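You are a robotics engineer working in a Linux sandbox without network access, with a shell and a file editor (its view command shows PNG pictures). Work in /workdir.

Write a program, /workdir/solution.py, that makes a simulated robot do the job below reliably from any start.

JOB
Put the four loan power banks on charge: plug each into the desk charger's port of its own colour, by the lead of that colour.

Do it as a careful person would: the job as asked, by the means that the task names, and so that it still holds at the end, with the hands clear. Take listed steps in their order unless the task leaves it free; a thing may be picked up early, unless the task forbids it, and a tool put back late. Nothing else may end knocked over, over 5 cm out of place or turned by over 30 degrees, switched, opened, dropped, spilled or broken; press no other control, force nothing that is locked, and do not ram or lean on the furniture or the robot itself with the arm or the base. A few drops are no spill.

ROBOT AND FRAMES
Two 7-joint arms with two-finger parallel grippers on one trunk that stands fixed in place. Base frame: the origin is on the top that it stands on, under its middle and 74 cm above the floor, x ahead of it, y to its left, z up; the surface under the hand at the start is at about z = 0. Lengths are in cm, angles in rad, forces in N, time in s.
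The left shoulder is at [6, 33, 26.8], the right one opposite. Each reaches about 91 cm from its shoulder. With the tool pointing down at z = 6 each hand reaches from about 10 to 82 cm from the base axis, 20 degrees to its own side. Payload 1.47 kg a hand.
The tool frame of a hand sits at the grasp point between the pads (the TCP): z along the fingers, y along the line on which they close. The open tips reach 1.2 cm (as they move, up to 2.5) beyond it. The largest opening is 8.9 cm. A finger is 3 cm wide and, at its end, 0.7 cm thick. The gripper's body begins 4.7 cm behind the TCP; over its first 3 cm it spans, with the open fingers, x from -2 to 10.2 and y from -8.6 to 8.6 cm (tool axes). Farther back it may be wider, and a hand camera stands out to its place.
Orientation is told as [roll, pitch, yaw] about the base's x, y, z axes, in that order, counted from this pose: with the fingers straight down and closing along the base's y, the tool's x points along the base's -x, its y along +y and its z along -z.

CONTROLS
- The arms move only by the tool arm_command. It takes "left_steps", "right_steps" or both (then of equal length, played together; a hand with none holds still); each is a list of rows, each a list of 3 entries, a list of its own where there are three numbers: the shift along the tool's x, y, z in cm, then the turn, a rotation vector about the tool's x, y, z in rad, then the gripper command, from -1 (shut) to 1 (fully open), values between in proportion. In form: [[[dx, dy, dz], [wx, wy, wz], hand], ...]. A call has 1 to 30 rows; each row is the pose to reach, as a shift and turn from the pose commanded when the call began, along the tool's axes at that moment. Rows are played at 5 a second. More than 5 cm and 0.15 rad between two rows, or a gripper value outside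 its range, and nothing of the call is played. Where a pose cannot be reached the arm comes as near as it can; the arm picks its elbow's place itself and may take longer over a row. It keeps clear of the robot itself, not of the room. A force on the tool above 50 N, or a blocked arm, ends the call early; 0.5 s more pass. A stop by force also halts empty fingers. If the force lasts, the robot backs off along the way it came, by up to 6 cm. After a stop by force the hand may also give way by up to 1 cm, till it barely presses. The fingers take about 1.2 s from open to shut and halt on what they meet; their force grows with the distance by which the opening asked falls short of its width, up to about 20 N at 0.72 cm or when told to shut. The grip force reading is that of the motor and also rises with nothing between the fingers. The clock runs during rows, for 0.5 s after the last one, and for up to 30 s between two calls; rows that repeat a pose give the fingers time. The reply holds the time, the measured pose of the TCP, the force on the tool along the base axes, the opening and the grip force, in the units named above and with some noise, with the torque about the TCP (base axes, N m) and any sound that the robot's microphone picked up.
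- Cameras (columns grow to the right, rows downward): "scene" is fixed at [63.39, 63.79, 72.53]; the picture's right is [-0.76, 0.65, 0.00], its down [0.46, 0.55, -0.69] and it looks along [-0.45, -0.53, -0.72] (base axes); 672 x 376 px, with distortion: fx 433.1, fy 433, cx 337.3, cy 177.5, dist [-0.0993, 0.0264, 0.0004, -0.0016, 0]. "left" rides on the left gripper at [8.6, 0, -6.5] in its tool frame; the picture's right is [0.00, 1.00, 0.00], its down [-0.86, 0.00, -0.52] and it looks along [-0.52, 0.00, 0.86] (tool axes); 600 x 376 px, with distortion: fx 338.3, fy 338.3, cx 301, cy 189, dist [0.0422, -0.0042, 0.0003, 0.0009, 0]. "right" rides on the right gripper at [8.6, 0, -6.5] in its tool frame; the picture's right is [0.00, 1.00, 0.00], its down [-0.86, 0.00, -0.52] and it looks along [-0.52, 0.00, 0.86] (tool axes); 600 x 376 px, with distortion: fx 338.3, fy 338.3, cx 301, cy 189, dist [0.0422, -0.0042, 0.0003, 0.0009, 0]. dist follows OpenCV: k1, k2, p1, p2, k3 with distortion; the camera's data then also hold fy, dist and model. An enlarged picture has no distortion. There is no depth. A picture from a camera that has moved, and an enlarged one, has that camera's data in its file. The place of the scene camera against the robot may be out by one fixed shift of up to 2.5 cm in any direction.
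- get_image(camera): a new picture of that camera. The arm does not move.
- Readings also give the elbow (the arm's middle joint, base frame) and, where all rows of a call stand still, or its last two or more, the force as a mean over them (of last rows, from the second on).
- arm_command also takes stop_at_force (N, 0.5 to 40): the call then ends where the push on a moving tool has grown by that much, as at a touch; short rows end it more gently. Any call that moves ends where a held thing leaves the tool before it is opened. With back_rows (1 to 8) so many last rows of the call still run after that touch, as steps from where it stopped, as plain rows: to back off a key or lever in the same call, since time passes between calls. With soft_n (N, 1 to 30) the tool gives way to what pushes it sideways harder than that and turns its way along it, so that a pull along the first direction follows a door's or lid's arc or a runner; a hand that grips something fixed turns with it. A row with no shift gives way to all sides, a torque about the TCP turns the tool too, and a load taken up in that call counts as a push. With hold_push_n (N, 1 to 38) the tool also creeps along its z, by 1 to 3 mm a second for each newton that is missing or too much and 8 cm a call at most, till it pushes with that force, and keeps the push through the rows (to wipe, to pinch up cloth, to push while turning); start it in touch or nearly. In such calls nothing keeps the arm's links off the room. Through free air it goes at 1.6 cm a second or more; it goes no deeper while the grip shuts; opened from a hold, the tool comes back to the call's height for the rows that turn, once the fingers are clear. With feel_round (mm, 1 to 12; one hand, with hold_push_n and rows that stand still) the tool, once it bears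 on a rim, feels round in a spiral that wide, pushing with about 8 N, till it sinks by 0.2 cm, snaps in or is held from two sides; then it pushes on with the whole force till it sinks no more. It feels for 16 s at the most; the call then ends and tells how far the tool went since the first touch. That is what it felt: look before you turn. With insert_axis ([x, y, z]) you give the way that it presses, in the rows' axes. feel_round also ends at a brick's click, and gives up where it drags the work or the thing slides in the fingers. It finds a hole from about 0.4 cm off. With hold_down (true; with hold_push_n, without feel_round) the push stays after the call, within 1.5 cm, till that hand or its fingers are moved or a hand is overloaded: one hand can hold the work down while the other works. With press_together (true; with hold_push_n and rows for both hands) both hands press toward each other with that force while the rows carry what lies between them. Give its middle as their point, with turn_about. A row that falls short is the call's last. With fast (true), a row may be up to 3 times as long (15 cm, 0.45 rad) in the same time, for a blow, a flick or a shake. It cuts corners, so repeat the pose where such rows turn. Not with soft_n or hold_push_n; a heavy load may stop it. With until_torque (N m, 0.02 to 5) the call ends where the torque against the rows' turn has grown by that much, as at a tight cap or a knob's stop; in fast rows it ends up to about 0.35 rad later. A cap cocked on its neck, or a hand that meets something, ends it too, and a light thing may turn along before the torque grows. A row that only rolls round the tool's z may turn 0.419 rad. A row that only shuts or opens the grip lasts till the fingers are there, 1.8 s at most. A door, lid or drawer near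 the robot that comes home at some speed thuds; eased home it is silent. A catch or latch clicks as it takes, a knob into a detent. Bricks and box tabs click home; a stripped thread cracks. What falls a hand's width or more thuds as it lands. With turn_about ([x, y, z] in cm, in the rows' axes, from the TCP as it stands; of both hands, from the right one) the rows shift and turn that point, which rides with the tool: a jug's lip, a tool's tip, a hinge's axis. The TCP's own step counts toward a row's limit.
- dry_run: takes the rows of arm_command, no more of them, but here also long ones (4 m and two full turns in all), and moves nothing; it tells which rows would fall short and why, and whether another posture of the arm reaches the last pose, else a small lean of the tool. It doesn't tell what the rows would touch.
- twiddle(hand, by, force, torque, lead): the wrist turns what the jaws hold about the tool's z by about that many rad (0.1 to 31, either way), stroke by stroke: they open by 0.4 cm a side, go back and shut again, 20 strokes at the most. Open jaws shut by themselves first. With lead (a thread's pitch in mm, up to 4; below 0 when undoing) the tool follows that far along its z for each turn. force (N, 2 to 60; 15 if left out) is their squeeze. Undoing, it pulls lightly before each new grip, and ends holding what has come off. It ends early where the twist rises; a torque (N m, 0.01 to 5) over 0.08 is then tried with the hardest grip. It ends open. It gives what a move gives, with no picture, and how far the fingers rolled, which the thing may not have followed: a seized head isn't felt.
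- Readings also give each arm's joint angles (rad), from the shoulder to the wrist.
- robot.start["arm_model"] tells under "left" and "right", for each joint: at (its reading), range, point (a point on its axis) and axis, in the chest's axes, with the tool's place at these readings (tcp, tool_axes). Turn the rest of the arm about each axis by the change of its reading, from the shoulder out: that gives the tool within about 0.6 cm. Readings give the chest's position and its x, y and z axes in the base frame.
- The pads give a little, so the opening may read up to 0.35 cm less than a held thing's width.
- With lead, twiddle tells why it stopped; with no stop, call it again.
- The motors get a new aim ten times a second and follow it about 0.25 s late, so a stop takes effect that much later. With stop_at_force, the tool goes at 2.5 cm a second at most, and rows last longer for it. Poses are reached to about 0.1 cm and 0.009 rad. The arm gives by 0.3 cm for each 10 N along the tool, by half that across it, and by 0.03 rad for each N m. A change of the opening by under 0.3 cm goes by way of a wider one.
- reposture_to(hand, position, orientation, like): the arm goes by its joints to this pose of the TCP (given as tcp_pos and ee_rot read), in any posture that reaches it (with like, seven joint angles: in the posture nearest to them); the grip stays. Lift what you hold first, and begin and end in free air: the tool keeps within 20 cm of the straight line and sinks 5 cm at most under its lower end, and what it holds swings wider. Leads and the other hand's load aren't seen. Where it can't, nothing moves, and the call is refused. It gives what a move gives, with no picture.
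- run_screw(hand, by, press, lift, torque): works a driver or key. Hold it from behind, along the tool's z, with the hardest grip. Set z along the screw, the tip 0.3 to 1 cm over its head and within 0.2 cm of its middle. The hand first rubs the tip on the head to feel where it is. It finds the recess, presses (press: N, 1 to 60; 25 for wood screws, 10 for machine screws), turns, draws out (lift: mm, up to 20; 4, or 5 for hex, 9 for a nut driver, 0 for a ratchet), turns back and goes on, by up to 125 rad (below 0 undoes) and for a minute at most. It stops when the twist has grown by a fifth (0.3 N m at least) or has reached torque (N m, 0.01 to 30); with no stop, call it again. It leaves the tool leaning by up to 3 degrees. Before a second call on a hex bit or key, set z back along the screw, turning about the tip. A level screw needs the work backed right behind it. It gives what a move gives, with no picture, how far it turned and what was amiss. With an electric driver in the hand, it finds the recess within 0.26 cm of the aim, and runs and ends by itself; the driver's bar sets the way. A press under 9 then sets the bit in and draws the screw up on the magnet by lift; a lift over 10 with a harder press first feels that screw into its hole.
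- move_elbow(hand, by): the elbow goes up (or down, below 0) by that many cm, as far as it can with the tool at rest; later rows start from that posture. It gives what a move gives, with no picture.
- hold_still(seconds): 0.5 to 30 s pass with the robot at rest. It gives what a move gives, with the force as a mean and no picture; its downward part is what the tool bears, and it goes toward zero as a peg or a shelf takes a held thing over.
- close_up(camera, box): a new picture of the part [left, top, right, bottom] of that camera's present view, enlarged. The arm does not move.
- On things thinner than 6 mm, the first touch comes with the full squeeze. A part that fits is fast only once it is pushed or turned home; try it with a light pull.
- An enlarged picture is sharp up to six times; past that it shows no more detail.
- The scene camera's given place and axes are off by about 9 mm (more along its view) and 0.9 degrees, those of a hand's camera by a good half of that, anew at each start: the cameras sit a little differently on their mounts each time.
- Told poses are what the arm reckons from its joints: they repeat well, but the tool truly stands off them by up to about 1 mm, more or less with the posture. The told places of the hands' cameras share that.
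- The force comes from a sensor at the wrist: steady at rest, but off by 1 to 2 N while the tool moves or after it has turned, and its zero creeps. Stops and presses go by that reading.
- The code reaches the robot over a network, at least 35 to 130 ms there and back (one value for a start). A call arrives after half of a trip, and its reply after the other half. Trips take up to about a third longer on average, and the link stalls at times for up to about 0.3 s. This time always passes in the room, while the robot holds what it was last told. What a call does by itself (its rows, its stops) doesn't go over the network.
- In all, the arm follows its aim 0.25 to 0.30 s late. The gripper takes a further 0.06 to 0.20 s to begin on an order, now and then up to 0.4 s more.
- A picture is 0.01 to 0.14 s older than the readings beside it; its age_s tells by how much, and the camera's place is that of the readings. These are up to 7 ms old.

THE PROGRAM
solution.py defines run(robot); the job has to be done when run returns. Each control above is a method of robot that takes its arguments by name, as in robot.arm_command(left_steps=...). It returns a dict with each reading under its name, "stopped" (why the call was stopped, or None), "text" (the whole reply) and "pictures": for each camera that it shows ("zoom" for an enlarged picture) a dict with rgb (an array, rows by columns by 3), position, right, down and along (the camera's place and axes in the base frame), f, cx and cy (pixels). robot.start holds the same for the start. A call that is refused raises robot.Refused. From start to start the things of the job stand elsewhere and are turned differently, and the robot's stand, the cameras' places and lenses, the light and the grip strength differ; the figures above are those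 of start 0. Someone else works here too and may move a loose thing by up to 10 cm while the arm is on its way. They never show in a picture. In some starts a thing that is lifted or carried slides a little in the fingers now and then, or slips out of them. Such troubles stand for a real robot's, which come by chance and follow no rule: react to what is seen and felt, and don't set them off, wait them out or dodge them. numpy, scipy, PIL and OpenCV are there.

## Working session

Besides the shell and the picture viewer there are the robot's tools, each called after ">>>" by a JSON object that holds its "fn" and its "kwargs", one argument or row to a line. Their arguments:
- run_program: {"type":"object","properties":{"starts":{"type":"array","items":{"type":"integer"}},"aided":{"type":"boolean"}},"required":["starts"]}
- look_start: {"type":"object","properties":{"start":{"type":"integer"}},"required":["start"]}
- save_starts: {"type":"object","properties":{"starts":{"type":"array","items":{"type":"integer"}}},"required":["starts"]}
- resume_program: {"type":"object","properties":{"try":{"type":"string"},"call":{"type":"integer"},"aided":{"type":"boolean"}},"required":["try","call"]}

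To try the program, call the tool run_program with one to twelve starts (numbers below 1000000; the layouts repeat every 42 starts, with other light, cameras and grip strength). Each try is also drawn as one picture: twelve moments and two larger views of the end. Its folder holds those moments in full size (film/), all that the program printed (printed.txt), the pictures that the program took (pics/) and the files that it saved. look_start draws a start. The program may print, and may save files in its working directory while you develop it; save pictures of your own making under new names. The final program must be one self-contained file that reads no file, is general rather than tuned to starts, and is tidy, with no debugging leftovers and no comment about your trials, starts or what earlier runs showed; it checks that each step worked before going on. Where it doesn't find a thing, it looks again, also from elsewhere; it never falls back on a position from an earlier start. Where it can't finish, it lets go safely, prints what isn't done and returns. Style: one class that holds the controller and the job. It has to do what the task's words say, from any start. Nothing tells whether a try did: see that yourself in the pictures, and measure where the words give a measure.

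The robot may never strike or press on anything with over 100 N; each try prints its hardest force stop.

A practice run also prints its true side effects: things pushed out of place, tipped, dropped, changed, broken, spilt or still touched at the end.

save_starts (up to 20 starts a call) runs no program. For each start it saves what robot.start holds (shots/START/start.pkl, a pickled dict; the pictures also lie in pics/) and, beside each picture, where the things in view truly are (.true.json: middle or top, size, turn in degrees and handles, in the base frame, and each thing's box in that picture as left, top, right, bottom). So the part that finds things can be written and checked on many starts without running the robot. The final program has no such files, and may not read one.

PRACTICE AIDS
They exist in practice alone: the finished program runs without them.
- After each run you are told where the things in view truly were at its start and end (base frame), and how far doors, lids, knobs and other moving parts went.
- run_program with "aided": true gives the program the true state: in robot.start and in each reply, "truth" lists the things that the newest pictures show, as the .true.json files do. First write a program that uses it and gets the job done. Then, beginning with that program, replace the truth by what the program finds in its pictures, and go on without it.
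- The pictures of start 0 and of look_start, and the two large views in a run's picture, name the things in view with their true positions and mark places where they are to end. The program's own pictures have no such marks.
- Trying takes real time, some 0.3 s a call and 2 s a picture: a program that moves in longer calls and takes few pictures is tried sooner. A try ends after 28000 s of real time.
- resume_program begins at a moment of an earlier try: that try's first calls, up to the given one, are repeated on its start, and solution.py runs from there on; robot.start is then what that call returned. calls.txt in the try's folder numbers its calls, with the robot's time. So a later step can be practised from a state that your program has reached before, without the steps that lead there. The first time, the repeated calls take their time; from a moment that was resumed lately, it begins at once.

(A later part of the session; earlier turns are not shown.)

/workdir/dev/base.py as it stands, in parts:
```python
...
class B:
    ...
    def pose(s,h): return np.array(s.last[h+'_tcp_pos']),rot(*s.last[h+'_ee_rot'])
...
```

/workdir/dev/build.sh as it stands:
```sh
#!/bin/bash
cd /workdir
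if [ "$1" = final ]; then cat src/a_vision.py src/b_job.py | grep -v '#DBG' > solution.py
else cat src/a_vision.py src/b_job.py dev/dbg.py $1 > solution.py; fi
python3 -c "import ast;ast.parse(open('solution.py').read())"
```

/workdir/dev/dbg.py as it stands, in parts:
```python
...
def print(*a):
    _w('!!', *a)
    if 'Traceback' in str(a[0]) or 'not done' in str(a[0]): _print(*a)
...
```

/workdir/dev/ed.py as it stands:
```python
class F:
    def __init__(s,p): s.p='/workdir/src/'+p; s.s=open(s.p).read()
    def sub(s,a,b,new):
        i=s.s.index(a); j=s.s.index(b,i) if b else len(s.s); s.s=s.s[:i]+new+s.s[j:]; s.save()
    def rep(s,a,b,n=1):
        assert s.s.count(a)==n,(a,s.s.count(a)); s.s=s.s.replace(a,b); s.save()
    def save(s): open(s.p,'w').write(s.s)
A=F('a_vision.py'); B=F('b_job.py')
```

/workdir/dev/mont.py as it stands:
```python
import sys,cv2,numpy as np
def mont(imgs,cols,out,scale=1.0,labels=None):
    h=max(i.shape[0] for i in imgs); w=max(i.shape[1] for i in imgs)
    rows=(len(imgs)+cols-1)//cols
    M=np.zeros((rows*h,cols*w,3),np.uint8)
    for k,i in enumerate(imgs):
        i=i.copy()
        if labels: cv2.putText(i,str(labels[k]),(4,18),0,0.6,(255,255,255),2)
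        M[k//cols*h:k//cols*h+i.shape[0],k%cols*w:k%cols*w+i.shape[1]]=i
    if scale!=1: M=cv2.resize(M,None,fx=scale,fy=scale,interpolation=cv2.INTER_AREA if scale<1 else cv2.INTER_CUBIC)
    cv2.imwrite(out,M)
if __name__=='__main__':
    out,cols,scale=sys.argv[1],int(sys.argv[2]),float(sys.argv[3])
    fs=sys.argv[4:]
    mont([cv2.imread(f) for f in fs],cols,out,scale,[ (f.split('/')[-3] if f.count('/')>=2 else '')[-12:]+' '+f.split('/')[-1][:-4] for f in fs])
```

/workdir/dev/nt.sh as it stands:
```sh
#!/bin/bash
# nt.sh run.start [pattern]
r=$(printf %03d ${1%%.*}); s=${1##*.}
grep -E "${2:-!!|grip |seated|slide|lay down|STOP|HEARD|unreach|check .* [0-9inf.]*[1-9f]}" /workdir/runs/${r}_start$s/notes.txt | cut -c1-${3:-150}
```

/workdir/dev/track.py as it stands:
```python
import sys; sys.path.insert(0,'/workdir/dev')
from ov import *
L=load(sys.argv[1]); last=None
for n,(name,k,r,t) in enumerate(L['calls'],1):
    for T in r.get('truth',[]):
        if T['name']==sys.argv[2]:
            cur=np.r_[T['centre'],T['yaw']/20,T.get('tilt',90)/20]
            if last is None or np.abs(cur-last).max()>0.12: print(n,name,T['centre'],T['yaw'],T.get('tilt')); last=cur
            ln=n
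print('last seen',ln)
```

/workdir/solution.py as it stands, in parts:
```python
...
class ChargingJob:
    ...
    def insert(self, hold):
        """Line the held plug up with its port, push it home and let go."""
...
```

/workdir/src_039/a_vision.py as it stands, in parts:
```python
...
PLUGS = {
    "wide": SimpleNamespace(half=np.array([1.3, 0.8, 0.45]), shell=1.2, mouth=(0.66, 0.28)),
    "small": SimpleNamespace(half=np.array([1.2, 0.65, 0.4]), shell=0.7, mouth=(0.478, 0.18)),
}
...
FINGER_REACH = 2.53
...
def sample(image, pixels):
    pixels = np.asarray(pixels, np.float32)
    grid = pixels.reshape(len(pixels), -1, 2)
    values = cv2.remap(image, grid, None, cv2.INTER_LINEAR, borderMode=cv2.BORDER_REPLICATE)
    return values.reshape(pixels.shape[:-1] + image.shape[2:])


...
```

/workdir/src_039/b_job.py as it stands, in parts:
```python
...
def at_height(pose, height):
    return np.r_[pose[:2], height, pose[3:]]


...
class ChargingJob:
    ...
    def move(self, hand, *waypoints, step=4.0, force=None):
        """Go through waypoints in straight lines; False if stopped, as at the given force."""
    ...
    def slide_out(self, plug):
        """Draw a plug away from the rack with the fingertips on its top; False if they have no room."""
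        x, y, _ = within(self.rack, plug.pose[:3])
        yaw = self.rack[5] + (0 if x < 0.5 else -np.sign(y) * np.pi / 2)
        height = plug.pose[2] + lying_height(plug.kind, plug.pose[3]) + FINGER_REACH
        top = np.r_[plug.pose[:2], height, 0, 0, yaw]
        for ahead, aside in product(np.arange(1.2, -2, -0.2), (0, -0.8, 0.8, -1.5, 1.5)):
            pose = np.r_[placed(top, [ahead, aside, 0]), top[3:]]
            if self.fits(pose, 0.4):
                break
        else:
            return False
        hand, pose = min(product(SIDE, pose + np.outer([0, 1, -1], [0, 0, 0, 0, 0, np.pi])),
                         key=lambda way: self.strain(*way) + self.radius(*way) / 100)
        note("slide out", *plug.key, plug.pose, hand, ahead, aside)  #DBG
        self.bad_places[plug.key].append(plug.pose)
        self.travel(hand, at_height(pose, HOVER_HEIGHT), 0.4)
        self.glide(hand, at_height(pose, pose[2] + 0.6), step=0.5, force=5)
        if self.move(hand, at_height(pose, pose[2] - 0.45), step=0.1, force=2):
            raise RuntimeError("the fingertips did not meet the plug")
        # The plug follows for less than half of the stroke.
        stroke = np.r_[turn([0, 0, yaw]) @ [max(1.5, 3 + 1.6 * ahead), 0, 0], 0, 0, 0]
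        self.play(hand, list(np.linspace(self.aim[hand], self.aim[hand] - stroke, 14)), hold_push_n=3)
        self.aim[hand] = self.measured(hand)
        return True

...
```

```bash
cd /workdir && cp solution.py dev/final_040.py; head -5 runs/040_start792918/calls.txt | cut -c1-250; for f in runs/040_*/calls.txt; do echo "$f snaps $(grep -c snap $f)"; grep -i "thud\|left the tool\|pop\|blocked\|crack\|click" $f | cut -c1-220; done; cat runs/040_*/printed.txt | sort | uniq -c; ls runs/040_start303319/pics | tail -10; python3 - <<'E'
import sys,glob,cv2; sys.path.insert(0,'/workdir/dev')
from mont import mont
fs=sorted(glob.glob('/workdir/runs/040_start303319/pics/*.png'))[-8:]
mont([cv2.imread(f) for f in fs],4,'/workdir/v/t.png',0.55,[f.split('/')[-1] for f in fs])
E
```

```text
1 2.2 s reposture_to
2 3.9 s reposture_to
3 4.0 s close_up
4 5.4 s reposture_to
5 6.5 s arm_command
runs/040_start171849/calls.txt snaps 0
runs/040_start172578/calls.txt snaps 0
runs/040_start261191/calls.txt snaps 0
runs/040_start265424/calls.txt snaps 0
runs/040_start303319/calls.txt snaps 0
runs/040_start324195/calls.txt snaps 0
runs/040_start373422/calls.txt snaps 0
runs/040_start456369/calls.txt snaps 0
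runs/040_start564216/calls.txt snaps 0
runs/040_start569632/calls.txt snaps 0
runs/040_start792918/calls.txt snaps 0
runs/040_start902622/calls.txt snaps 0
     12 all four power banks are on charge
      2 attempt yellow failed: the fingertips did not meet the plug
375_zoom.json
375_zoom.png
377_zoom.json
377_zoom.png
378_zoom.json
378_zoom.png
379_zoom.json
379_zoom.png
380_zoom.json
380_zoom.png
```

View /workdir/v/t.png

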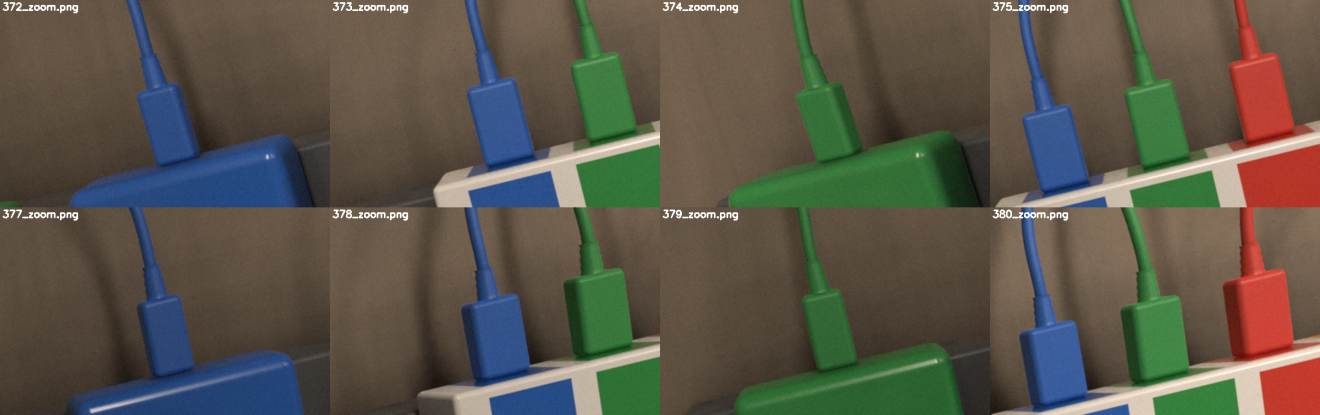

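View /workdir/runs/040_start792918/film.png

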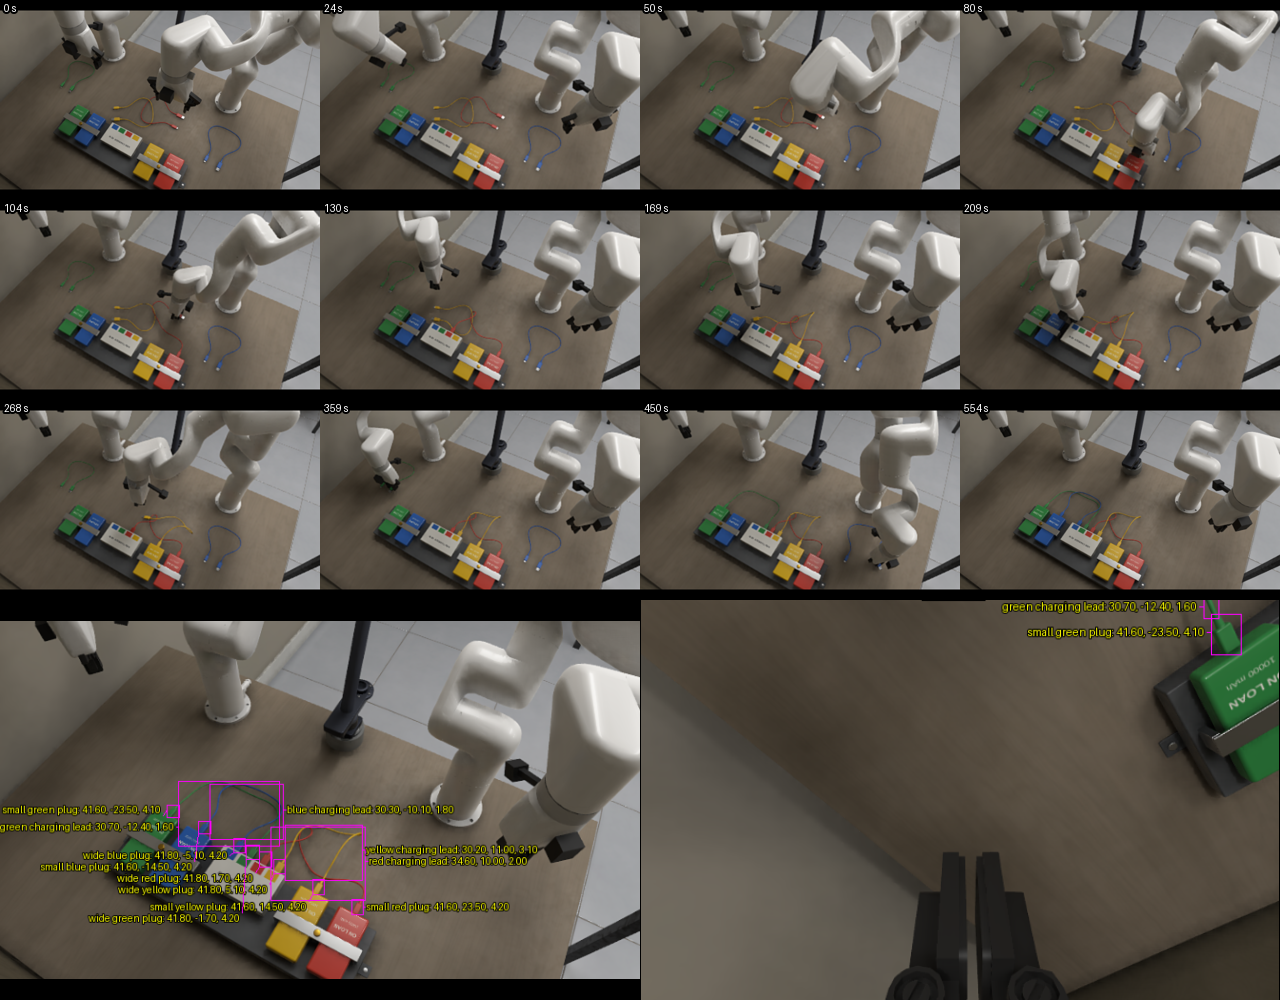

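```bash
cd /workdir && grep -v "s [a-z_]*$" runs/040_*/calls.txt | cut -d' ' -f4- | sed 's/row [0-9]*//' | cut -c1-110 | sort | uniq -c | sort -rn | head; sed -n 135,235p runs/040_start792918/calls.txt | cut -c1-40 | paste - - - - ; ls runs/040_start792918/pics/*.png | sed 's/.*\///' | sed -n 50,110p | paste -s
```

```text
135 157.8 s arm_command	136 159.5 s arm_command	137 161.6 s arm_command	138 164.1 s reposture_to
139 166.0 s arm_command	140 166.2 s get_image	141 166.4 s close_up	142 168.9 s reposture_to
143 169.0 s dry_run	144 169.2 s dry_run	145 169.3 s dry_run	146 170.8 s arm_command
147 171.0 s close_up	148 172.7 s arm_command	149 172.9 s close_up	150 174.2 s arm_command
151 174.3 s close_up	152 176.0 s arm_command	153 178.1 s reposture_to	154 179.4 s arm_command
155 182.8 s arm_command	156 185.9 s arm_command	157 187.8 s arm_command	158 189.7 s reposture_to
159 189.9 s get_image	160 190.2 s close_up	161 192.6 s reposture_to	162 192.8 s dry_run
163 192.9 s dry_run	164 193.1 s dry_run	165 194.6 s arm_command	166 194.7 s close_up
167 196.4 s arm_command	168 196.6 s close_up	169 197.9 s arm_command	170 198.0 s close_up
171 199.5 s arm_command	172 201.6 s reposture_to	173 202.9 s arm_command	174 206.4 s arm_command
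175 209.5 s arm_command	176 211.4 s arm_command	177 213.3 s reposture_to	178 213.4 s get_image
179 213.7 s close_up	180 216.1 s reposture_to	181 216.3 s dry_run	182 216.4 s dry_run
183 216.6 s dry_run	184 218.1 s arm_command	185 218.2 s close_up	186 219.9 s arm_command
187 220.1 s close_up	188 221.4 s arm_command	189 221.6 s close_up	190 223.2 s arm_command
191 225.6 s reposture_to	192 226.6 s arm_command	193 226.8 s get_image	194 228.9 s reposture_to
195 232.6 s reposture_to	196 232.7 s dry_run	197 232.8 s get_image	198 234.9 s arm_command
199 237.4 s arm_command	200 239.1 s arm_command	201 240.8 s arm_command	202 246.7 s arm_command
203 249.6 s arm_command	204 251.9 s arm_command	205 253.6 s arm_command	206 256.0 s arm_command
207 259.6 s reposture_to	208 260.7 s arm_command	209 260.9 s get_image	210 261.1 s close_up
211 268.1 s reposture_to	212 268.3 s dry_run	213 268.4 s dry_run	214 268.5 s dry_run
215 270.1 s arm_command	216 270.2 s close_up	217 272.1 s arm_command	218 272.2 s close_up
219 273.5 s arm_command	220 273.6 s close_up	221 275.2 s arm_command	222 276.1 s reposture_to
223 276.3 s dry_run	224 278.4 s arm_command	225 280.9 s arm_command	226 282.8 s arm_command
227 284.3 s arm_command	228 287.7 s arm_command	229 290.6 s arm_command	230 292.5 s arm_command
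231 294.0 s arm_command	232 296.4 s arm_command	233 303.3 s reposture_to	234 306.0 s reposture_to
235 306.1 s get_image			
143_zoom.png	154_zoom.png	156_zoom.png	164_right.png	165_zoom.png	172_zoom.png	174_zoom.png	176_zoom.png	186_right.png	187_zoom.png	193_zoom.png	195_zoom.png	198_zoom.png	207_right.png	208_zoom.png	214_zoom.png	216_zoom.png	219_zoom.png	223_right.png	227_left.png	241_left.png	242_zoom.png	249_zoom.png	251_zoom.png	253_zoom.png	270_right.png	271_zoom.png	277_zoom.png	279_zoom.png	281_zoom.png	290_zoom.png	292_zoom.png	300_right.png	301_zoom.png	302_zoom.png	308_zoom.png	310_zoom.png	312_zoom.png	321_zoom.png	323_zoom.png	331_right.png	332_zoom.png	337_zoom.png	339_zoom.png	347_zoom.png	350_zoom.png	359_left.png	360_zoom.png	361_zoom.png	368_zoom.png	370_zoom.png	372_zoom.png	388_left.png	389_zoom.png	390_zoom.png	396_zoom.png	398_zoom.png	400_zoom.png	410_zoom.png	412_zoom.png	420_left.png
```

```bash
cd /workdir && python3 - <<'E'
import sys,glob,cv2; sys.path.insert(0,'/workdir/dev')
from mont import mont
fs=[glob.glob(f'/workdir/runs/040_start792918/pics/{n}_*.png')[0] for n in (165,172,174,176,187,193,195,198,208,242,251,271)]
mont([cv2.imread(f) for f in fs],4,'/workdir/v/t.png',0.55,[f.split('/')[-1] for f in fs])
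E
```

```text
(no output)
```

View /workdir/v/t.png

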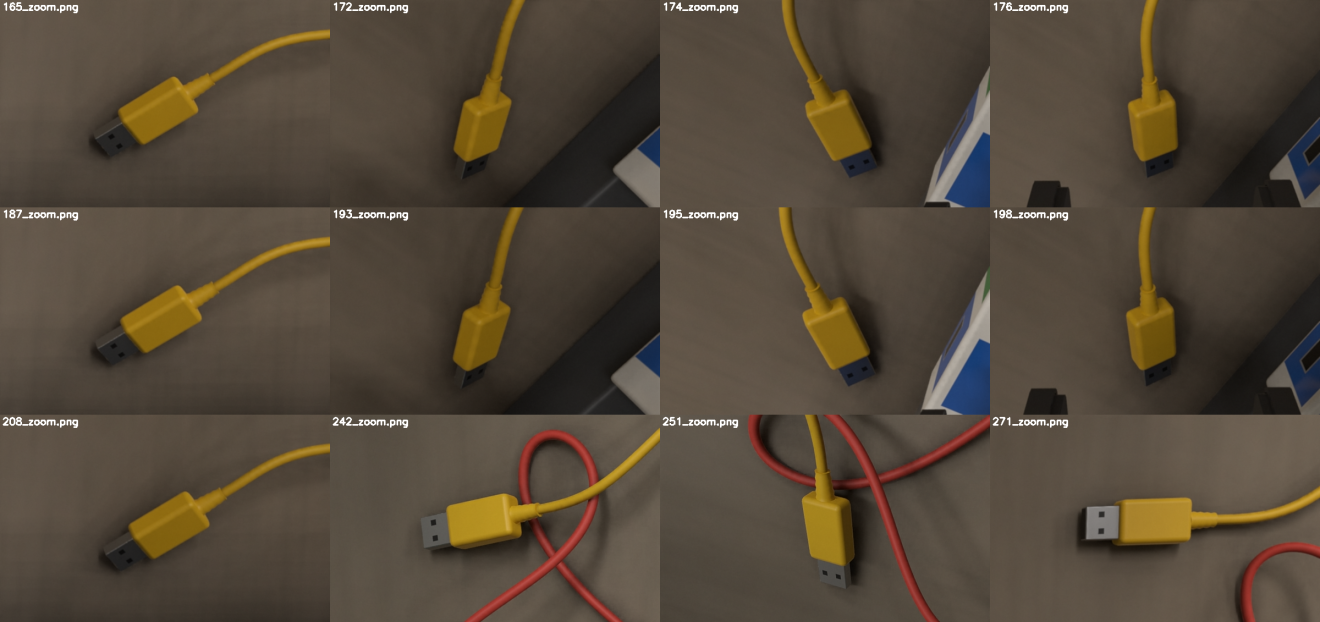

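```bash
cd /workdir && PYTHONPATH=dev python3 - <<'E'
from ed import *
B.rep('''        if self.move(hand, at_height(pose, pose[2] - 0.45), step=0.1, force=2):
''','''        lowest = min(height, 2 * PLUGS[plug.kind].half[2] + FINGER_REACH) - 0.45     # it may roll flat
        if self.move(hand, at_height(pose, lowest), step=0.1, force=2):
''')
E
dev/build.sh; python3 -c "
import random
L=random.sample([l for l in range(42) if l not in (0,39)],35)
print([42*random.randrange(30,23000)+l for l in L])"
```

```text
[3973, 464886, 754596, 600575, 442278, 219928, 316724, 654074, 268764, 960268, 123512, 418124, 580823, 403792, 698153, 585490, 830193, 61626, 8209, 515966, 866109, 635967, 521639, 260233, 468987, 455482, 47031, 433603, 119358, 185101, 63446, 383231, 61413, 546853, 58408]
```

>>> {"fn": "run_program", "kwargs": {
  "starts": [792918,3973,464886,754596,600575,442278,219928,316724,654074,268764,960268,123512],
  "aided": true
}}

```text
start 792918: the program ran to its end; ended at 429 s after 339 calls; force stops 0; side effects: none; picture: runs/041_start792918/film.png
truly, at the start (base frame, cm): blue charging lead middle [25.2, 37.8, 0.2]; wide blue plug middle [36.9, 40.2, 0.5], turned -93.0 degrees; small blue plug middle [36.5, 34.3, 0.4], turned -93.0 degrees; red charging lead middle [26.4, 4.7, 0.3]; wide red plug middle [23.6, 16.1, 0.5], turned 0.0 degrees; small red plug middle [29.6, 16.2, 0.4], turned 0.0 degrees; yellow charging lead middle [30.4, -1.3, 0.3]; wide yellow plug middle [39.0, -9.3, 0.5], turned -150.0 degrees; small yellow plug middle [34.0, -12.7, 0.4], turned -147.0 degrees; green charging lead middle [24.6, -42.2, 0.2]; wide green plug middle [35.9, -38.3, 0.5], turned -86.0 degrees; small green plug middle [36.2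, -44.3, 0.4], turned -86.0 degrees
truly, at the end (base frame, cm): blue charging lead middle [30.3, -10.1, 1.8]; wide blue plug middle [41.8, -5.1, 4.2], turned -90.0 degrees; small blue plug middle [41.6, -14.5, 4.2], turned -90.0 degrees; red charging lead middle [35.0, 10.3, 1.8]; wide red plug middle [41.8, 1.7, 4.2], turned -90.0 degrees; small red plug middle [41.6, 23.5, 4.2], turned -90.0 degrees; yellow charging lead middle [32.3, 10.3, 2.7]; wide yellow plug middle [41.8, 5.1, 4.2], turned -90.0 degrees; small yellow plug middle [41.6, 14.5, 4.2], turned -90.0 degrees; green charging lead middle [30.7, -12.5, 1.6]; wide green plug middle [41.8, -1.7, 4.2], turned -90.0 degrees; small green plug middle [41.6, -23.5, 4.2], turned -90.0 degrees
seated 8 real 1035 cpu 16

start 3973: the program ran to its end; ended at 403 s after 336 calls; force stops 0; side effects: none; picture: runs/041_start3973/film.png
truly, at the start (base frame, cm): blue charging lead middle [29.6, 39.1, 0.2]; wide blue plug middle [39.3, 46.1, 0.5], turned -69.0 degrees; small blue plug middle [41.3, 40.4, 0.4], turned -69.0 degrees; red charging lead middle [26.2, 10.5, 0.3]; wide red plug middle [25.9, 22.5, 0.5], turned -13.0 degrees; small red plug middle [31.7, 20.9, 0.4], turned -13.0 degrees; yellow charging lead middle [31.2, 4.5, 0.3]; wide yellow plug middle [32.2, -7.4, 0.5], turned 170.0 degrees; small yellow plug middle [26.3, -6.2, 0.4], turned 170.0 degrees; green charging lead middle [26.3, -27.5, 0.2]; wide green plug middle [38.0, -30.0, 0.5], turned -117.0 degrees; small green plug middle [35.1, -35.3, 0.4], turned -117.0 degrees
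truly, at the end (base frame, cm): blue charging lead middle [30.3, -9.9, 1.8]; wide blue plug middle [41.8, -5.1, 4.2], turned -90.0 degrees; small blue plug middle [41.6, -14.5, 4.2], turned -90.0 degrees; red charging lead middle [34.6, 9.0, 2.4]; wide red plug middle [41.8, 1.7, 4.2], turned -90.0 degrees; small red plug middle [41.6, 23.5, 4.2], turned -90.0 degrees; yellow charging lead middle [33.5, 12.4, 2.0]; wide yellow plug middle [41.8, 5.1, 4.2], turned -90.0 degrees; small yellow plug middle [41.6, 14.5, 4.2], turned -90.0 degrees; green charging lead middle [30.7, -12.5, 1.7]; wide green plug middle [41.8, -1.7, 4.2], turned -90.0 degrees; small green plug middle [41.6, -23.5, 4.2], turned -90.0 degrees
seated 8 real 982 cpu 15

start 464886: the program ran to its end; ended at 472 s after 358 calls; force stops 0; side effects: none; picture: runs/041_start464886/film.png
truly, at the start (base frame, cm): blue charging lead middle [42.7, 43.3, 0.2]; wide blue plug middle [54.6, 44.5, 0.5], turned -99.0 degrees; small blue plug middle [53.5, 38.6, 0.4], turned -99.0 degrees; red charging lead middle [25.6, 4.3, 0.3]; wide red plug middle [29.6, 15.7, 0.5], turned -33.0 degrees; small red plug middle [34.5, 12.2, 0.4], turned -33.0 degrees; yellow charging lead middle [32.2, -0.9, 0.3]; wide yellow plug middle [29.0, -12.4, 0.5], turned 150.0 degrees; small yellow plug middle [23.8, -9.3, 0.4], turned 150.0 degrees; green charging lead middle [33.7, -50.7, 0.2]; wide green plug middle [41.7, -41.8, 0.5], turned -56.0 degrees; small green plug middle [44.9, -46.9, 0.4], turned -56.0 degrees
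truly, at the end (base frame, cm): blue charging lead middle [30.3, -10.1, 1.8]; wide blue plug middle [41.8, -5.1, 4.2], turned -90.0 degrees; small blue plug middle [41.6, -14.5, 4.2], turned -90.0 degrees; red charging lead middle [34.5, 12.9, 2.5]; wide red plug middle [41.8, 1.7, 4.2], turned -90.0 degrees; small red plug middle [41.6, 23.5, 4.2], turned -90.0 degrees; yellow charging lead middle [32.8, 11.6, 2.1]; wide yellow plug middle [41.8, 5.1, 4.2], turned -90.0 degrees; small yellow plug middle [41.6, 14.5, 4.2], turned -90.0 degrees; green charging lead middle [30.7, -12.5, 1.6]; wide green plug middle [41.8, -1.7, 4.2], turned -90.0 degrees; small green plug middle [41.6, -23.5, 4.2], turned -90.0 degrees
seated 8 real 1137 cpu 18

start 754596: the program ran to its end; ended at 424 s after 354 calls; force stops 0; side effects: none; picture: runs/041_start754596/film.png
truly, at the start (base frame, cm): blue charging lead middle [30.6, 39.0, 0.2]; wide blue plug middle [38.0, 48.3, 0.5], turned -53.0 degrees; small blue plug middle [41.5, 43.4, 0.4], turned -53.0 degrees; red charging lead middle [31.2, 3.8, 0.3]; wide red plug middle [32.9, 15.6, 0.5], turned -26.0 degrees; small red plug middle [38.4, 13.1, 0.4], turned -22.0 degrees; yellow charging lead middle [24.8, 1.7, 0.3]; wide yellow plug middle [29.9, -9.2, 0.5], turned -165.0 degrees; small yellow plug middle [24.0, -10.1, 0.4], turned -169.0 degrees; green charging lead middle [20.5, -49.4, 0.2]; wide green plug middle [28.2, -40.2, 0.5], turned -54.0 degrees; small green plug middle [31.5, -45.2, 0.4], turned -54.0 degrees
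truly, at the end (base frame, cm): blue charging lead middle [30.2, -9.9, 1.8]; wide blue plug middle [41.8, -5.1, 4.2], turned -90.0 degrees; small blue plug middle [41.6, -14.5, 4.2], turned -90.0 degrees; red charging lead middle [35.7, 11.4, 2.6]; wide red plug middle [41.8, 1.7, 4.2], turned -90.0 degrees; small red plug middle [41.6, 23.5, 4.2], turned -90.0 degrees; yellow charging lead middle [33.7, 13.5, 2.1]; wide yellow plug middle [41.8, 5.1, 4.2], turned -90.0 degrees; small yellow plug middle [41.6, 14.5, 4.2], turned -90.0 degrees; green charging lead middle [30.7, -12.7, 1.6]; wide green plug middle [41.8, -1.7, 4.2], turned -90.0 degrees; small green plug middle [41.6, -23.5, 4.2], turned -90.0 degrees
seated 8 real 1077 cpu 17

start 600575: the program ran to its end; ended at 403 s after 326 calls; force stops 0; side effects: none; picture: runs/041_start600575/film.png
truly, at the start (base frame, cm): blue charging lead middle [36.3, 44.5, 0.2]; wide blue plug middle [48.3, 43.3, 0.5], turned -110.0 degrees; small blue plug middle [46.0, 37.8, 0.4], turned -110.0 degrees; red charging lead middle [23.8, 11.3, 0.2]; wide red plug middle [27.6, 22.7, 0.5], turned -33.0 degrees; small red plug middle [32.5, 19.3, 0.4], turned -33.0 degrees; yellow charging lead middle [29.8, -9.5, 0.2]; wide yellow plug middle [26.3, -21.0, 0.5], turned 148.0 degrees; small yellow plug middle [21.2, -17.7, 0.4], turned 148.0 degrees; green charging lead middle [26.5, -38.4, 0.2]; wide green plug middle [38.3, -40.5, 0.5], turned -115.0 degrees; small green plug middle [35.7, -45.9, 0.4], turned -115.0 degrees
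truly, at the end (base frame, cm): blue charging lead middle [30.3, -10.2, 1.8]; wide blue plug middle [41.8, -5.1, 4.2], turned -90.0 degrees; small blue plug middle [41.6, -14.5, 4.2], turned -90.0 degrees; red charging lead middle [34.7, 9.3, 2.6]; wide red plug middle [41.8, 1.7, 4.2], turned -90.0 degrees; small red plug middle [41.6, 23.5, 4.2], turned -90.0 degrees; yellow charging lead middle [32.5, 11.1, 2.1]; wide yellow plug middle [41.8, 5.1, 4.2], turned -90.0 degrees; small yellow plug middle [41.6, 14.5, 4.2], turned -90.0 degrees; green charging lead middle [30.7, -12.6, 1.6]; wide green plug middle [41.8, -1.7, 4.2], turned -90.0 degrees; small green plug middle [41.6, -23.5, 4.2], turned -90.0 degrees
seated 8 real 1003 cpu 15

start 442278: the program ran to its end; ended at 339 s after 302 calls; force stops 0; side effects: none; picture: runs/041_start442278/film.png
truly, at the start (base frame, cm): blue charging lead middle [27.5, 41.8, 0.2]; wide blue plug middle [35.9, 50.3, 0.5], turned -59.0 degrees; small blue plug middle [38.8, 45.1, 0.4], turned -59.0 degrees; red charging lead middle [26.0, 8.5, 0.3]; wide red plug middle [28.0, 20.4, 0.5], turned -25.0 degrees; small red plug middle [33.3, 17.7, 0.4], turned -25.0 degrees; yellow charging lead middle [29.2, 0.9, 0.3]; wide yellow plug middle [27.1, -11.0, 0.5], turned 154.0 degrees; small yellow plug middle [21.8, -8.2, 0.4], turned 154.0 degrees; green charging lead middle [24.8, -28.3, 0.2]; wide green plug middle [36.5, -25.8, 0.5], turned -93.0 degrees; small green plug middle [36.0, -31.8, 0.4], turned -93.0 degrees
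truly, at the end (base frame, cm): blue charging lead middle [30.2, -4.9, 1.8]; wide blue plug middle [41.8, -0.1, 4.2], turned -90.0 degrees; small blue plug middle [41.6, -9.5, 4.2], turned -90.0 degrees; red charging lead middle [34.5, 17.0, 3.5]; wide red plug middle [41.8, 6.7, 4.2], turned -90.0 degrees; small red plug middle [41.6, 28.5, 4.2], turned -90.0 degrees; yellow charging lead middle [34.1, 19.4, 2.7]; wide yellow plug middle [41.8, 10.1, 4.2], turned -90.0 degrees; small yellow plug middle [41.6, 19.5, 4.2], turned -90.0 degrees; green charging lead middle [30.7, -7.4, 1.7]; wide green plug middle [41.8, 3.3, 4.2], turned -90.0 degrees; small green plug middle [41.6, -18.5, 4.2], turned -90.0 degrees
seated 8 real 899 cpu 14

start 219928: the program ran to its end; ended at 448 s after 353 calls; force stops 0; side effects: none; picture: runs/041_start219928/film.png
truly, at the start (base frame, cm): blue charging lead middle [28.9, 24.2, 0.2]; wide blue plug middle [40.8, 22.4, 0.5], turned -113.0 degrees; small blue plug middle [38.3, 17.0, 0.4], turned -113.0 degrees; red charging lead middle [24.8, -8.6, 0.2]; wide red plug middle [16.2, -0.3, 0.5], turned 31.0 degrees; small red plug middle [21.5, 2.7, 0.4], turned 31.0 degrees; yellow charging lead middle [36.3, -19.0, 0.2]; wide yellow plug middle [32.9, -31.6, 0.5], turned 145.0 degrees; small yellow plug middle [28.1, -28.0, 0.4], turned 145.0 degrees; green charging lead middle [40.1, -49.8, 0.2]; wide green plug middle [50.6, -44.1, 0.5], turned -76.0 degrees; small green plug middle [51.9, -49.9, 0.4], turned -76.0 degrees
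truly, at the end (base frame, cm): blue charging lead middle [30.2, -19.6, 1.8]; wide blue plug middle [41.8, -15.1, 4.2], turned -90.0 degrees; small blue plug middle [41.6, -24.5, 4.2], turned -90.0 degrees; red charging lead middle [34.4, -0.5, 2.4]; wide red plug middle [41.8, -8.3, 4.2], turned -90.0 degrees; small red plug middle [41.6, 13.5, 4.2], turned -90.0 degrees; yellow charging lead middle [31.9, 1.1, 2.1]; wide yellow plug middle [41.8, -4.9, 4.2], turned -90.0 degrees; small yellow plug middle [41.6, 4.5, 4.2], turned -90.0 degrees; green charging lead middle [30.7, -22.4, 1.6]; wide green plug middle [41.8, -11.7, 4.2], turned -90.0 degrees; small green plug middle [41.6, -33.5, 4.2], turned -90.0 degrees
seated 8 real 1059 cpu 16

start 316724: the program ran to its end; ended at 476 s after 384 calls; force stops 0; side effects: none; picture: runs/041_start316724/film.png
truly, at the start (base frame, cm): blue charging lead middle [30.9, 29.3, 0.2]; wide blue plug middle [38.2, 38.8, 0.5], turned -52.0 degrees; small blue plug middle [41.7, 34.0, 0.4], turned -52.0 degrees; red charging lead middle [33.1, 14.6, 0.2]; wide red plug middle [32.2, 26.4, 0.5], turned -10.0 degrees; small red plug middle [38.1, 25.4, 0.4], turned -10.0 degrees; yellow charging lead middle [33.2, -12.8, 0.2]; wide yellow plug middle [37.2, -24.1, 0.5], turned -175.0 degrees; small yellow plug middle [31.2, -24.4, 0.4], turned -175.0 degrees; green charging lead middle [22.5, -49.1, 0.2]; wide green plug middle [31.4, -41.1, 0.5], turned -63.0 degrees; small green plug middle [34.0, -46.5, 0.4], turned -63.0 degrees
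truly, at the end (base frame, cm): blue charging lead middle [30.2, -9.8, 1.8]; wide blue plug middle [41.8, -5.1, 4.2], turned -90.0 degrees; small blue plug middle [41.6, -14.5, 4.2], turned -90.0 degrees; red charging lead middle [36.7, 14.9, 3.7]; wide red plug middle [41.8, 1.7, 4.2], turned -91.0 degrees; small red plug middle [41.6, 23.5, 4.2], turned -90.0 degrees; yellow charging lead middle [32.5, 11.5, 2.1]; wide yellow plug middle [41.8, 5.1, 4.2], turned -90.0 degrees; small yellow plug middle [41.5, 14.4, 4.1], turned -84.0 degrees; green charging lead middle [30.7, -12.5, 1.6]; wide green plug middle [41.8, -1.7, 4.2], turned -90.0 degrees; small green plug middle [41.6, -23.5, 4.2], turned -90.0 degrees
seated 8 real 1135 cpu 16

start 654074: the program ran to its end; ended at 445 s after 347 calls; force stops 0; side effects: none; picture: runs/041_start654074/film.png
truly, at the start (base frame, cm): blue charging lead middle [43.1, 47.6, 0.2]; wide blue plug middle [54.8, 45.2, 0.5], turned -116.0 degrees; small blue plug middle [52.1, 39.9, 0.4], turned -116.0 degrees; red charging lead middle [14.4, 7.9, 0.2]; wide red plug middle [18.8, 19.1, 0.5], turned -36.0 degrees; small red plug middle [23.5, 15.4, 0.4], turned -36.0 degrees; yellow charging lead middle [35.9, -13.0, 0.2]; wide yellow plug middle [37.6, -25.4, 0.5], turned 164.0 degrees; small yellow plug middle [31.9, -23.5, 0.4], turned 164.0 degrees; green charging lead middle [23.3, -49.4, 0.2]; wide green plug middle [32.0, -41.2, 0.5], turned -61.0 degrees; small green plug middle [34.7, -46.6, 0.4], turned -61.0 degrees
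truly, at the end (base frame, cm): blue charging lead middle [30.3, -10.1, 1.8]; wide blue plug middle [41.8, -5.1, 4.2], turned -90.0 degrees; small blue plug middle [41.6, -14.5, 4.2], turned -90.0 degrees; red charging lead middle [34.8, 8.7, 2.6]; wide red plug middle [41.8, 1.7, 4.2], turned -90.0 degrees; small red plug middle [41.6, 23.5, 4.2], turned -90.0 degrees; yellow charging lead middle [32.2, 9.8, 2.1]; wide yellow plug middle [41.8, 5.1, 4.2], turned -90.0 degrees; small yellow plug middle [41.6, 14.5, 4.2], turned -90.0 degrees; green charging lead middle [30.7, -12.6, 1.6]; wide green plug middle [41.8, -1.7, 4.2], turned -90.0 degrees; small green plug middle [41.6, -23.5, 4.2], turned -90.0 degrees
seated 8 real 1073 cpu 16

start 268764: the program ran to its end; ended at 392 s after 321 calls; force stops 0; side effects: none; picture: runs/041_start268764/film.png
truly, at the start (base frame, cm): blue charging lead middle [27.5, 49.9, 0.2]; wide blue plug middle [39.4, 49.5, 0.5], turned -107.0 degrees; small blue plug middle [37.5, 43.8, 0.4], turned -107.0 degrees; red charging lead middle [18.3, 4.6, 0.2]; wide red plug middle [21.1, 16.3, 0.5], turned -28.0 degrees; small red plug middle [26.3, 13.3, 0.4], turned -28.0 degrees; yellow charging lead middle [33.9, -0.9, 0.2]; wide yellow plug middle [29.5, -12.0, 0.5], turned 144.0 degrees; small yellow plug middle [24.8, -8.3, 0.4], turned 144.0 degrees; green charging lead middle [22.3, -33.0, 0.2]; wide green plug middle [34.3, -33.8, 0.5], turned -108.0 degrees; small green plug middle [32.2, -39.4, 0.4], turned -108.0 degrees
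truly, at the end (base frame, cm): blue charging lead middle [30.3, -5.2, 1.8]; wide blue plug middle [41.8, -0.1, 4.2], turned -90.0 degrees; small blue plug middle [41.6, -9.5, 4.2], turned -90.0 degrees; red charging lead middle [35.0, 16.7, 3.7]; wide red plug middle [41.8, 6.7, 4.2], turned -90.0 degrees; small red plug middle [41.6, 28.5, 4.2], turned -90.0 degrees; yellow charging lead middle [33.9, 15.1, 4.0]; wide yellow plug middle [41.8, 10.1, 4.2], turned -90.0 degrees; small yellow plug middle [41.6, 19.5, 4.2], turned -90.0 degrees; green charging lead middle [30.7, -7.5, 1.7]; wide green plug middle [41.8, 3.3, 4.2], turned -90.0 degrees
seated 8 real 1016 cpu 15

start 960268: the program ran to its end; ended at 493 s after 382 calls; force stops 0; side effects: none; picture: runs/041_start960268/film.png
truly, at the start (base frame, cm): blue charging lead middle [22.5, 40.3, 0.2]; wide blue plug middle [34.2, 43.0, 0.5], turned -92.0 degrees; small blue plug middle [33.8, 37.0, 0.4], turned -92.0 degrees; red charging lead middle [31.1, 3.9, 0.2]; wide red plug middle [26.5, 11.1, 0.5], turned 25.0 degrees; small red plug middle [32.0, 13.4, 0.4], turned 25.0 degrees; yellow charging lead middle [33.3, -0.7, 0.2]; wide yellow plug middle [39.8, -3.1, 0.5], turned -160.0 degrees; small yellow plug middle [34.1, -5.1, 0.4], turned -160.0 degrees; green charging lead middle [29.1, -32.4, 0.2]; wide green plug middle [40.7, -35.5, 0.5], turned -120.0 degrees; small green plug middle [37.6, -40.7, 0.4], turned -120.0 degrees
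truly, at the end (base frame, cm): blue charging lead middle [30.3, -5.1, 1.8]; wide blue plug middle [41.8, -0.1, 4.2], turned -90.0 degrees; small blue plug middle [41.6, -9.5, 4.2], turned -90.0 degrees; red charging lead middle [36.4, 15.4, 2.3]; wide red plug middle [41.8, 6.7, 4.2], turned -90.0 degrees; small red plug middle [41.6, 28.5, 4.2], turned -90.0 degrees; yellow charging lead middle [36.3, 16.5, 2.5]; wide yellow plug middle [41.8, 10.1, 4.2], turned -90.0 degrees; small yellow plug middle [41.6, 19.5, 4.2], turned -90.0 degrees; green charging lead middle [30.7, -7.7, 1.6]; wide green plug middle [41.8, 3.3, 4.2], turned -90.0 degrees; small green plug middle [41.6, -18.5, 4.2], turned -90.0 degrees
seated 8 real 1136 cpu 16

start 123512: the program ran to its end; ended at 457 s after 355 calls; force stops 0; side effects: none; picture: runs/041_start123512/film.png
truly, at the start (base frame, cm): blue charging lead middle [27.6, 53.0, 0.2]; wide blue plug middle [38.6, 48.3, 0.5], turned -128.0 degrees; small blue plug middle [34.8, 43.7, 0.4], turned -128.0 degrees; red charging lead middle [15.7, 9.2, 0.3]; wide red plug middle [17.6, 21.0, 0.5], turned -24.0 degrees; small red plug middle [23.1, 18.5, 0.4], turned -23.0 degrees; yellow charging lead middle [14.3, 7.3, 0.3]; wide yellow plug middle [21.7, -2.4, 0.5], turned -160.0 degrees; small yellow plug middle [15.5, -4.0, 0.4], turned -154.0 degrees; green charging lead middle [41.6, -42.9, 0.2]; wide green plug middle [50.9, -35.3, 0.5], turned -65.0 degrees; small green plug middle [53.3, -40.9, 0.4], turned -65.0 degrees
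truly, at the end (base frame, cm): blue charging lead middle [35.2, -8.8, 3.6]; wide blue plug middle [41.8, -0.1, 4.2], turned -90.0 degrees; small blue plug middle [41.6, -9.6, 4.2], turned 90.0 degrees; red charging lead middle [35.3, 15.8, 2.2]; wide red plug middle [41.8, 6.7, 4.2], turned -90.0 degrees; small red plug middle [41.6, 28.5, 4.2], turned -90.0 degrees; yellow charging lead middle [32.1, 12.7, 2.6]; wide yellow plug middle [41.8, 10.1, 4.2], turned -90.0 degrees; small yellow plug middle [41.6, 19.5, 4.2], turned -90.0 degrees; green charging lead middle [30.7, -7.4, 1.7]; wide green plug middle [41.8, 3.3, 4.2], turned -90.0 degrees; small green plug middle [41.6, -18.5, 4.2], turned -90.0 degrees
seated 8 real 1131 cpu 19
```

```bash
cd /workdir; grep '!!\|STOP\|HEARD' runs/041_*/notes.txt | grep -v "all four" | cut -c1-200; dev/nt.sh 41.316724 "(hold|port|seated|check|hover) yellow|press|picked" 170 | uniq; python3 dev/track.py 41.316724 "small yellow plug"; python3 dev/story.py 41 | cut -c1-250
```

```text
runs/041_start316724/notes.txt:[339 431s] !! small yellow plug: it does not sit flush in its port
[71 69s] picked left [ 0.15  -0.091 -0.02  -0.005 -0.001 -0.008] 1.24
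[77 79s] press 18 0.848 snap [0.6, -0.1, -3.9]
[99 101s] picked left [ 0.045  0.037  0.001  0.    -0.004  0.   ] 1.6
[105 113s] press 18 1.289 snap [-0.3, 0.6, -0.5]
[113 125s] hover yellow wide right [ 37.146 -22.653   2.65    0.      0.     -1.479] 0.75 True 0.0
[124 134s] hover yellow wide right [ 37.2   -22.691   2.62    0.      0.     -1.483] 0.75 True 0.0
[128 140s] picked right [-0.    -0.059  0.02  -0.004  0.     0.001] 1.6
[131 149s] hold yellow wide [ 0.757  0.094 -2.174  0.039] [0.065 0.094 0.071 0.031]
[133 151s] port yellow wide [-0.    0.02 -0.03  0.    0.    0.  ]
[135 156s] press 18 1.189 snap [-1.2, -0.2, -0.1]
[135 156s] seated yellow wide right (0, 0.07) [-0.01   0.002  0.048]
[142 166s] hover yellow small right [ 24.908 -15.11    2.62    0.      0.     -1.193] 0.85 True 0.0
[150 171s] hover yellow small right [ 24.944 -15.154   2.62    0.      0.     -1.191] 0.85 True 0.0
[154 178s] picked right [ 0.076 -0.036 -0.02   0.003 -0.002  0.002] 1.24
[156 183s] hold yellow small [ 0.839  0.091 -2.182  0.036] [0.056 0.091 0.062 0.021]
[158 184s] port yellow small [-0.    0.03 -0.03  0.    0.    0.  ]
[160 189s] press 18 0.426  [1.6, 2.1, -1.2]
[161 192s] press 26 0.544 snap [0.5, 1.7, -4.4]
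[161 192s] seated yellow small right (0, 0.07) [-0.156  0.002 -0.106]
[184 219s] picked right [-0.048  0.012  0.03   0.002  0.005 -0.002] 1.6
[209 263s] picked left [ 0.049  0.006  0.013 -0.002 -0.002  0.007] 1.6
[215 275s] press 18 1.227 snap [-0.6, -0.4, -2.8]
[234 297s] picked right [-0.027  0.011 -0.03  -0.005 -0.002 -0.005] 1.28
[240 306s] press 18 0.714 snap [-0.8, 0.1, -1.2]
[264 334s] picked left [ 0.001 -0.046  0.01  -0.002  0.002 -0.   ] 1.6
[291 368s] picked left [ 0.002 -0.068  0.02  -0.002  0.002 -0.003] 1.24
[298 384s] press 18 0.788 snap [-0.9, 0.8, 0.3]
[320 409s] picked left [ 0.079  0.037 -0.023 -0.002 -0.005  0.005] 1.6
[326 420s] press 18 1.309 snap [-0.1, 0.1, 0.3]
[339 431s] check yellow small 0.0 [-0.218  0.056 -0.126 -0.146  0.012] 0.03
[339 431s] check yellow wide 0.0 [ 0.039  0.071 -0.035 -0.031  0.004] 0.013
[357 453s] picked left [ 0.041  0.005  0.029  0.    -0.002 -0.002] 1.28
[358 455s] press 18 0.59  [0.3, 1.3, 0.4]
[359 458s] press 26 0.75  [0.8, -0.5, 0.2]
[372 467s] check yellow small 0.0 [-0.013 -0.003 -0.052 -0.05   0.102] 0.027
[372 467s] check yellow wide 0.0 [ 0.047  0.074  0.023 -0.029  0.003] 0.017
1 reposture_to [31.2, -24.4, 0.4] -175.0 90
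129 arm_command [25.3, -16.5, 0.4] -161.0 90
130 arm_command [25.3, -16.3, 0.4] -158.0 90
155 arm_command [38.6, 14.6, 4.2] -90.0 91
157 arm_command [40.0, 14.5, 4.2] -90.0 92
159 arm_command [40.6, 14.5, 4.2] -90.0 92
160 arm_command [41.4, 14.5, 4.2] -90.0 92
161 arm_command [41.5, 14.5, 4.1] -90.0 96
359 arm_command [41.6, 14.5, 3.9] -90.0 102
360 arm_command [41.5, 14.4, 4.0] -84.0 98
361 arm_command [41.5, 14.4, 4.1] -84.0 93
last seen 384
start123512 456s: rs | rw | yw | ys | 187:gs R x0.8 o1.25 LAY | gw | gs | 269:bw L x0.8 o1.6 LAY | bw | 328:bs L x0.8 lean-0.04 r-0.38 z0.4 o1.29 IN
start219928 448s: rs | rw | yw | ys | 183:gs R x0.8 o1.23 LAY | gw | 240:gs R x0.8 r-0.21 z0.2 o1.29 IN | 266:bw L x0.8 o1.61 LAY | 299:bs R x0.8 r0.18 z0.3 o1.29 IN | bw
start268764 392s: rs | rw | yw | ys | gw | gs | 238:bw L x0.8 o1.6 LAY | 270:bs L x0.8 lean0.10 r0.28 z0.5 o1.28 IN | bw
start316724 476s: rs | rw | yw | ys | 186:gw R x0.8 o1.6 LAY | gw | 240:gs R x0.8 r-0.20 z0.3 o1.28 IN | 266:bw L x0.8 o1.6 LAY | bs | bw | 339: <small yellow plug: it does not sit flush in its port>
1_start3973 403s: ys | yw | rs | rw | gw | gs | 243:bw L x0.8 o1.61 LAY | 275:bs L x0.8 r-0.19 z0.3 o1.27 IN | bw
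start442278 339s: rs | rw | ys | yw | gw | gs | 248:bs L x0.8 r-0.18 z0.3 o1.29 IN | bw
start464886 471s: rs | rw | ys | yw | 188:gs R x0.8 o1.29 LAY | gw | 246:gs R x0.8 r-0.18 z0.3 o1.29 IN | 272:bw L x0.8 o1.58 LAY | 304:bs L x0.8 r-0.17 z0.4 o1.25 IN | bw
start600575 403s: rs | rw | yw | ys | gw | 214:gs R x0.8 r-0.16 z0.1 o1.29 IN | 240:bw L x0.8 o1.6 LAY | 272:bs L x0.8 lean0.11 r0.36 z0.5 o1.29 IN | bw
start654074 445s: rs | rw | yw | ys | 180:gw R x0.8 o1.6 LAY | 210:gw L x0.8 r-0.03 z0.8 o1.6 IN | gs | 261:bw L x0.8 o1.6 LAY | 293:bs L x0.8 lean0.05 r0.33 z0.4 o1.27 IN | bw
start754596 424s: rs | rw | ys | yw | 184:gw R x0.8 o1.61 LAY | gs | gw | 269:bw L x0.8 o1.61 LAY | bs | bw
start792918 429s: rs | rw | ys | 141:slide yw | 173:yw R x0.8 r-0.17 z0.8 o1.6 IN | gw | gs | 253:bw L x0.8 o1.6 LAY | bs | bw
start960268 493s: rs | rw | ys | 157:yw L x-1.4 o1.6 LAY | 184:yw L x-1.4 o1.6 LAY | 210:yw L x-1.4 o1.6 LAY | yw | gw | 301:gs R x0.8 r-0.18 z0.3 o1.27 IN | 331:bs L x0.8 lean0.07 r0.30 z0.4 o1.27 IN | bw
```

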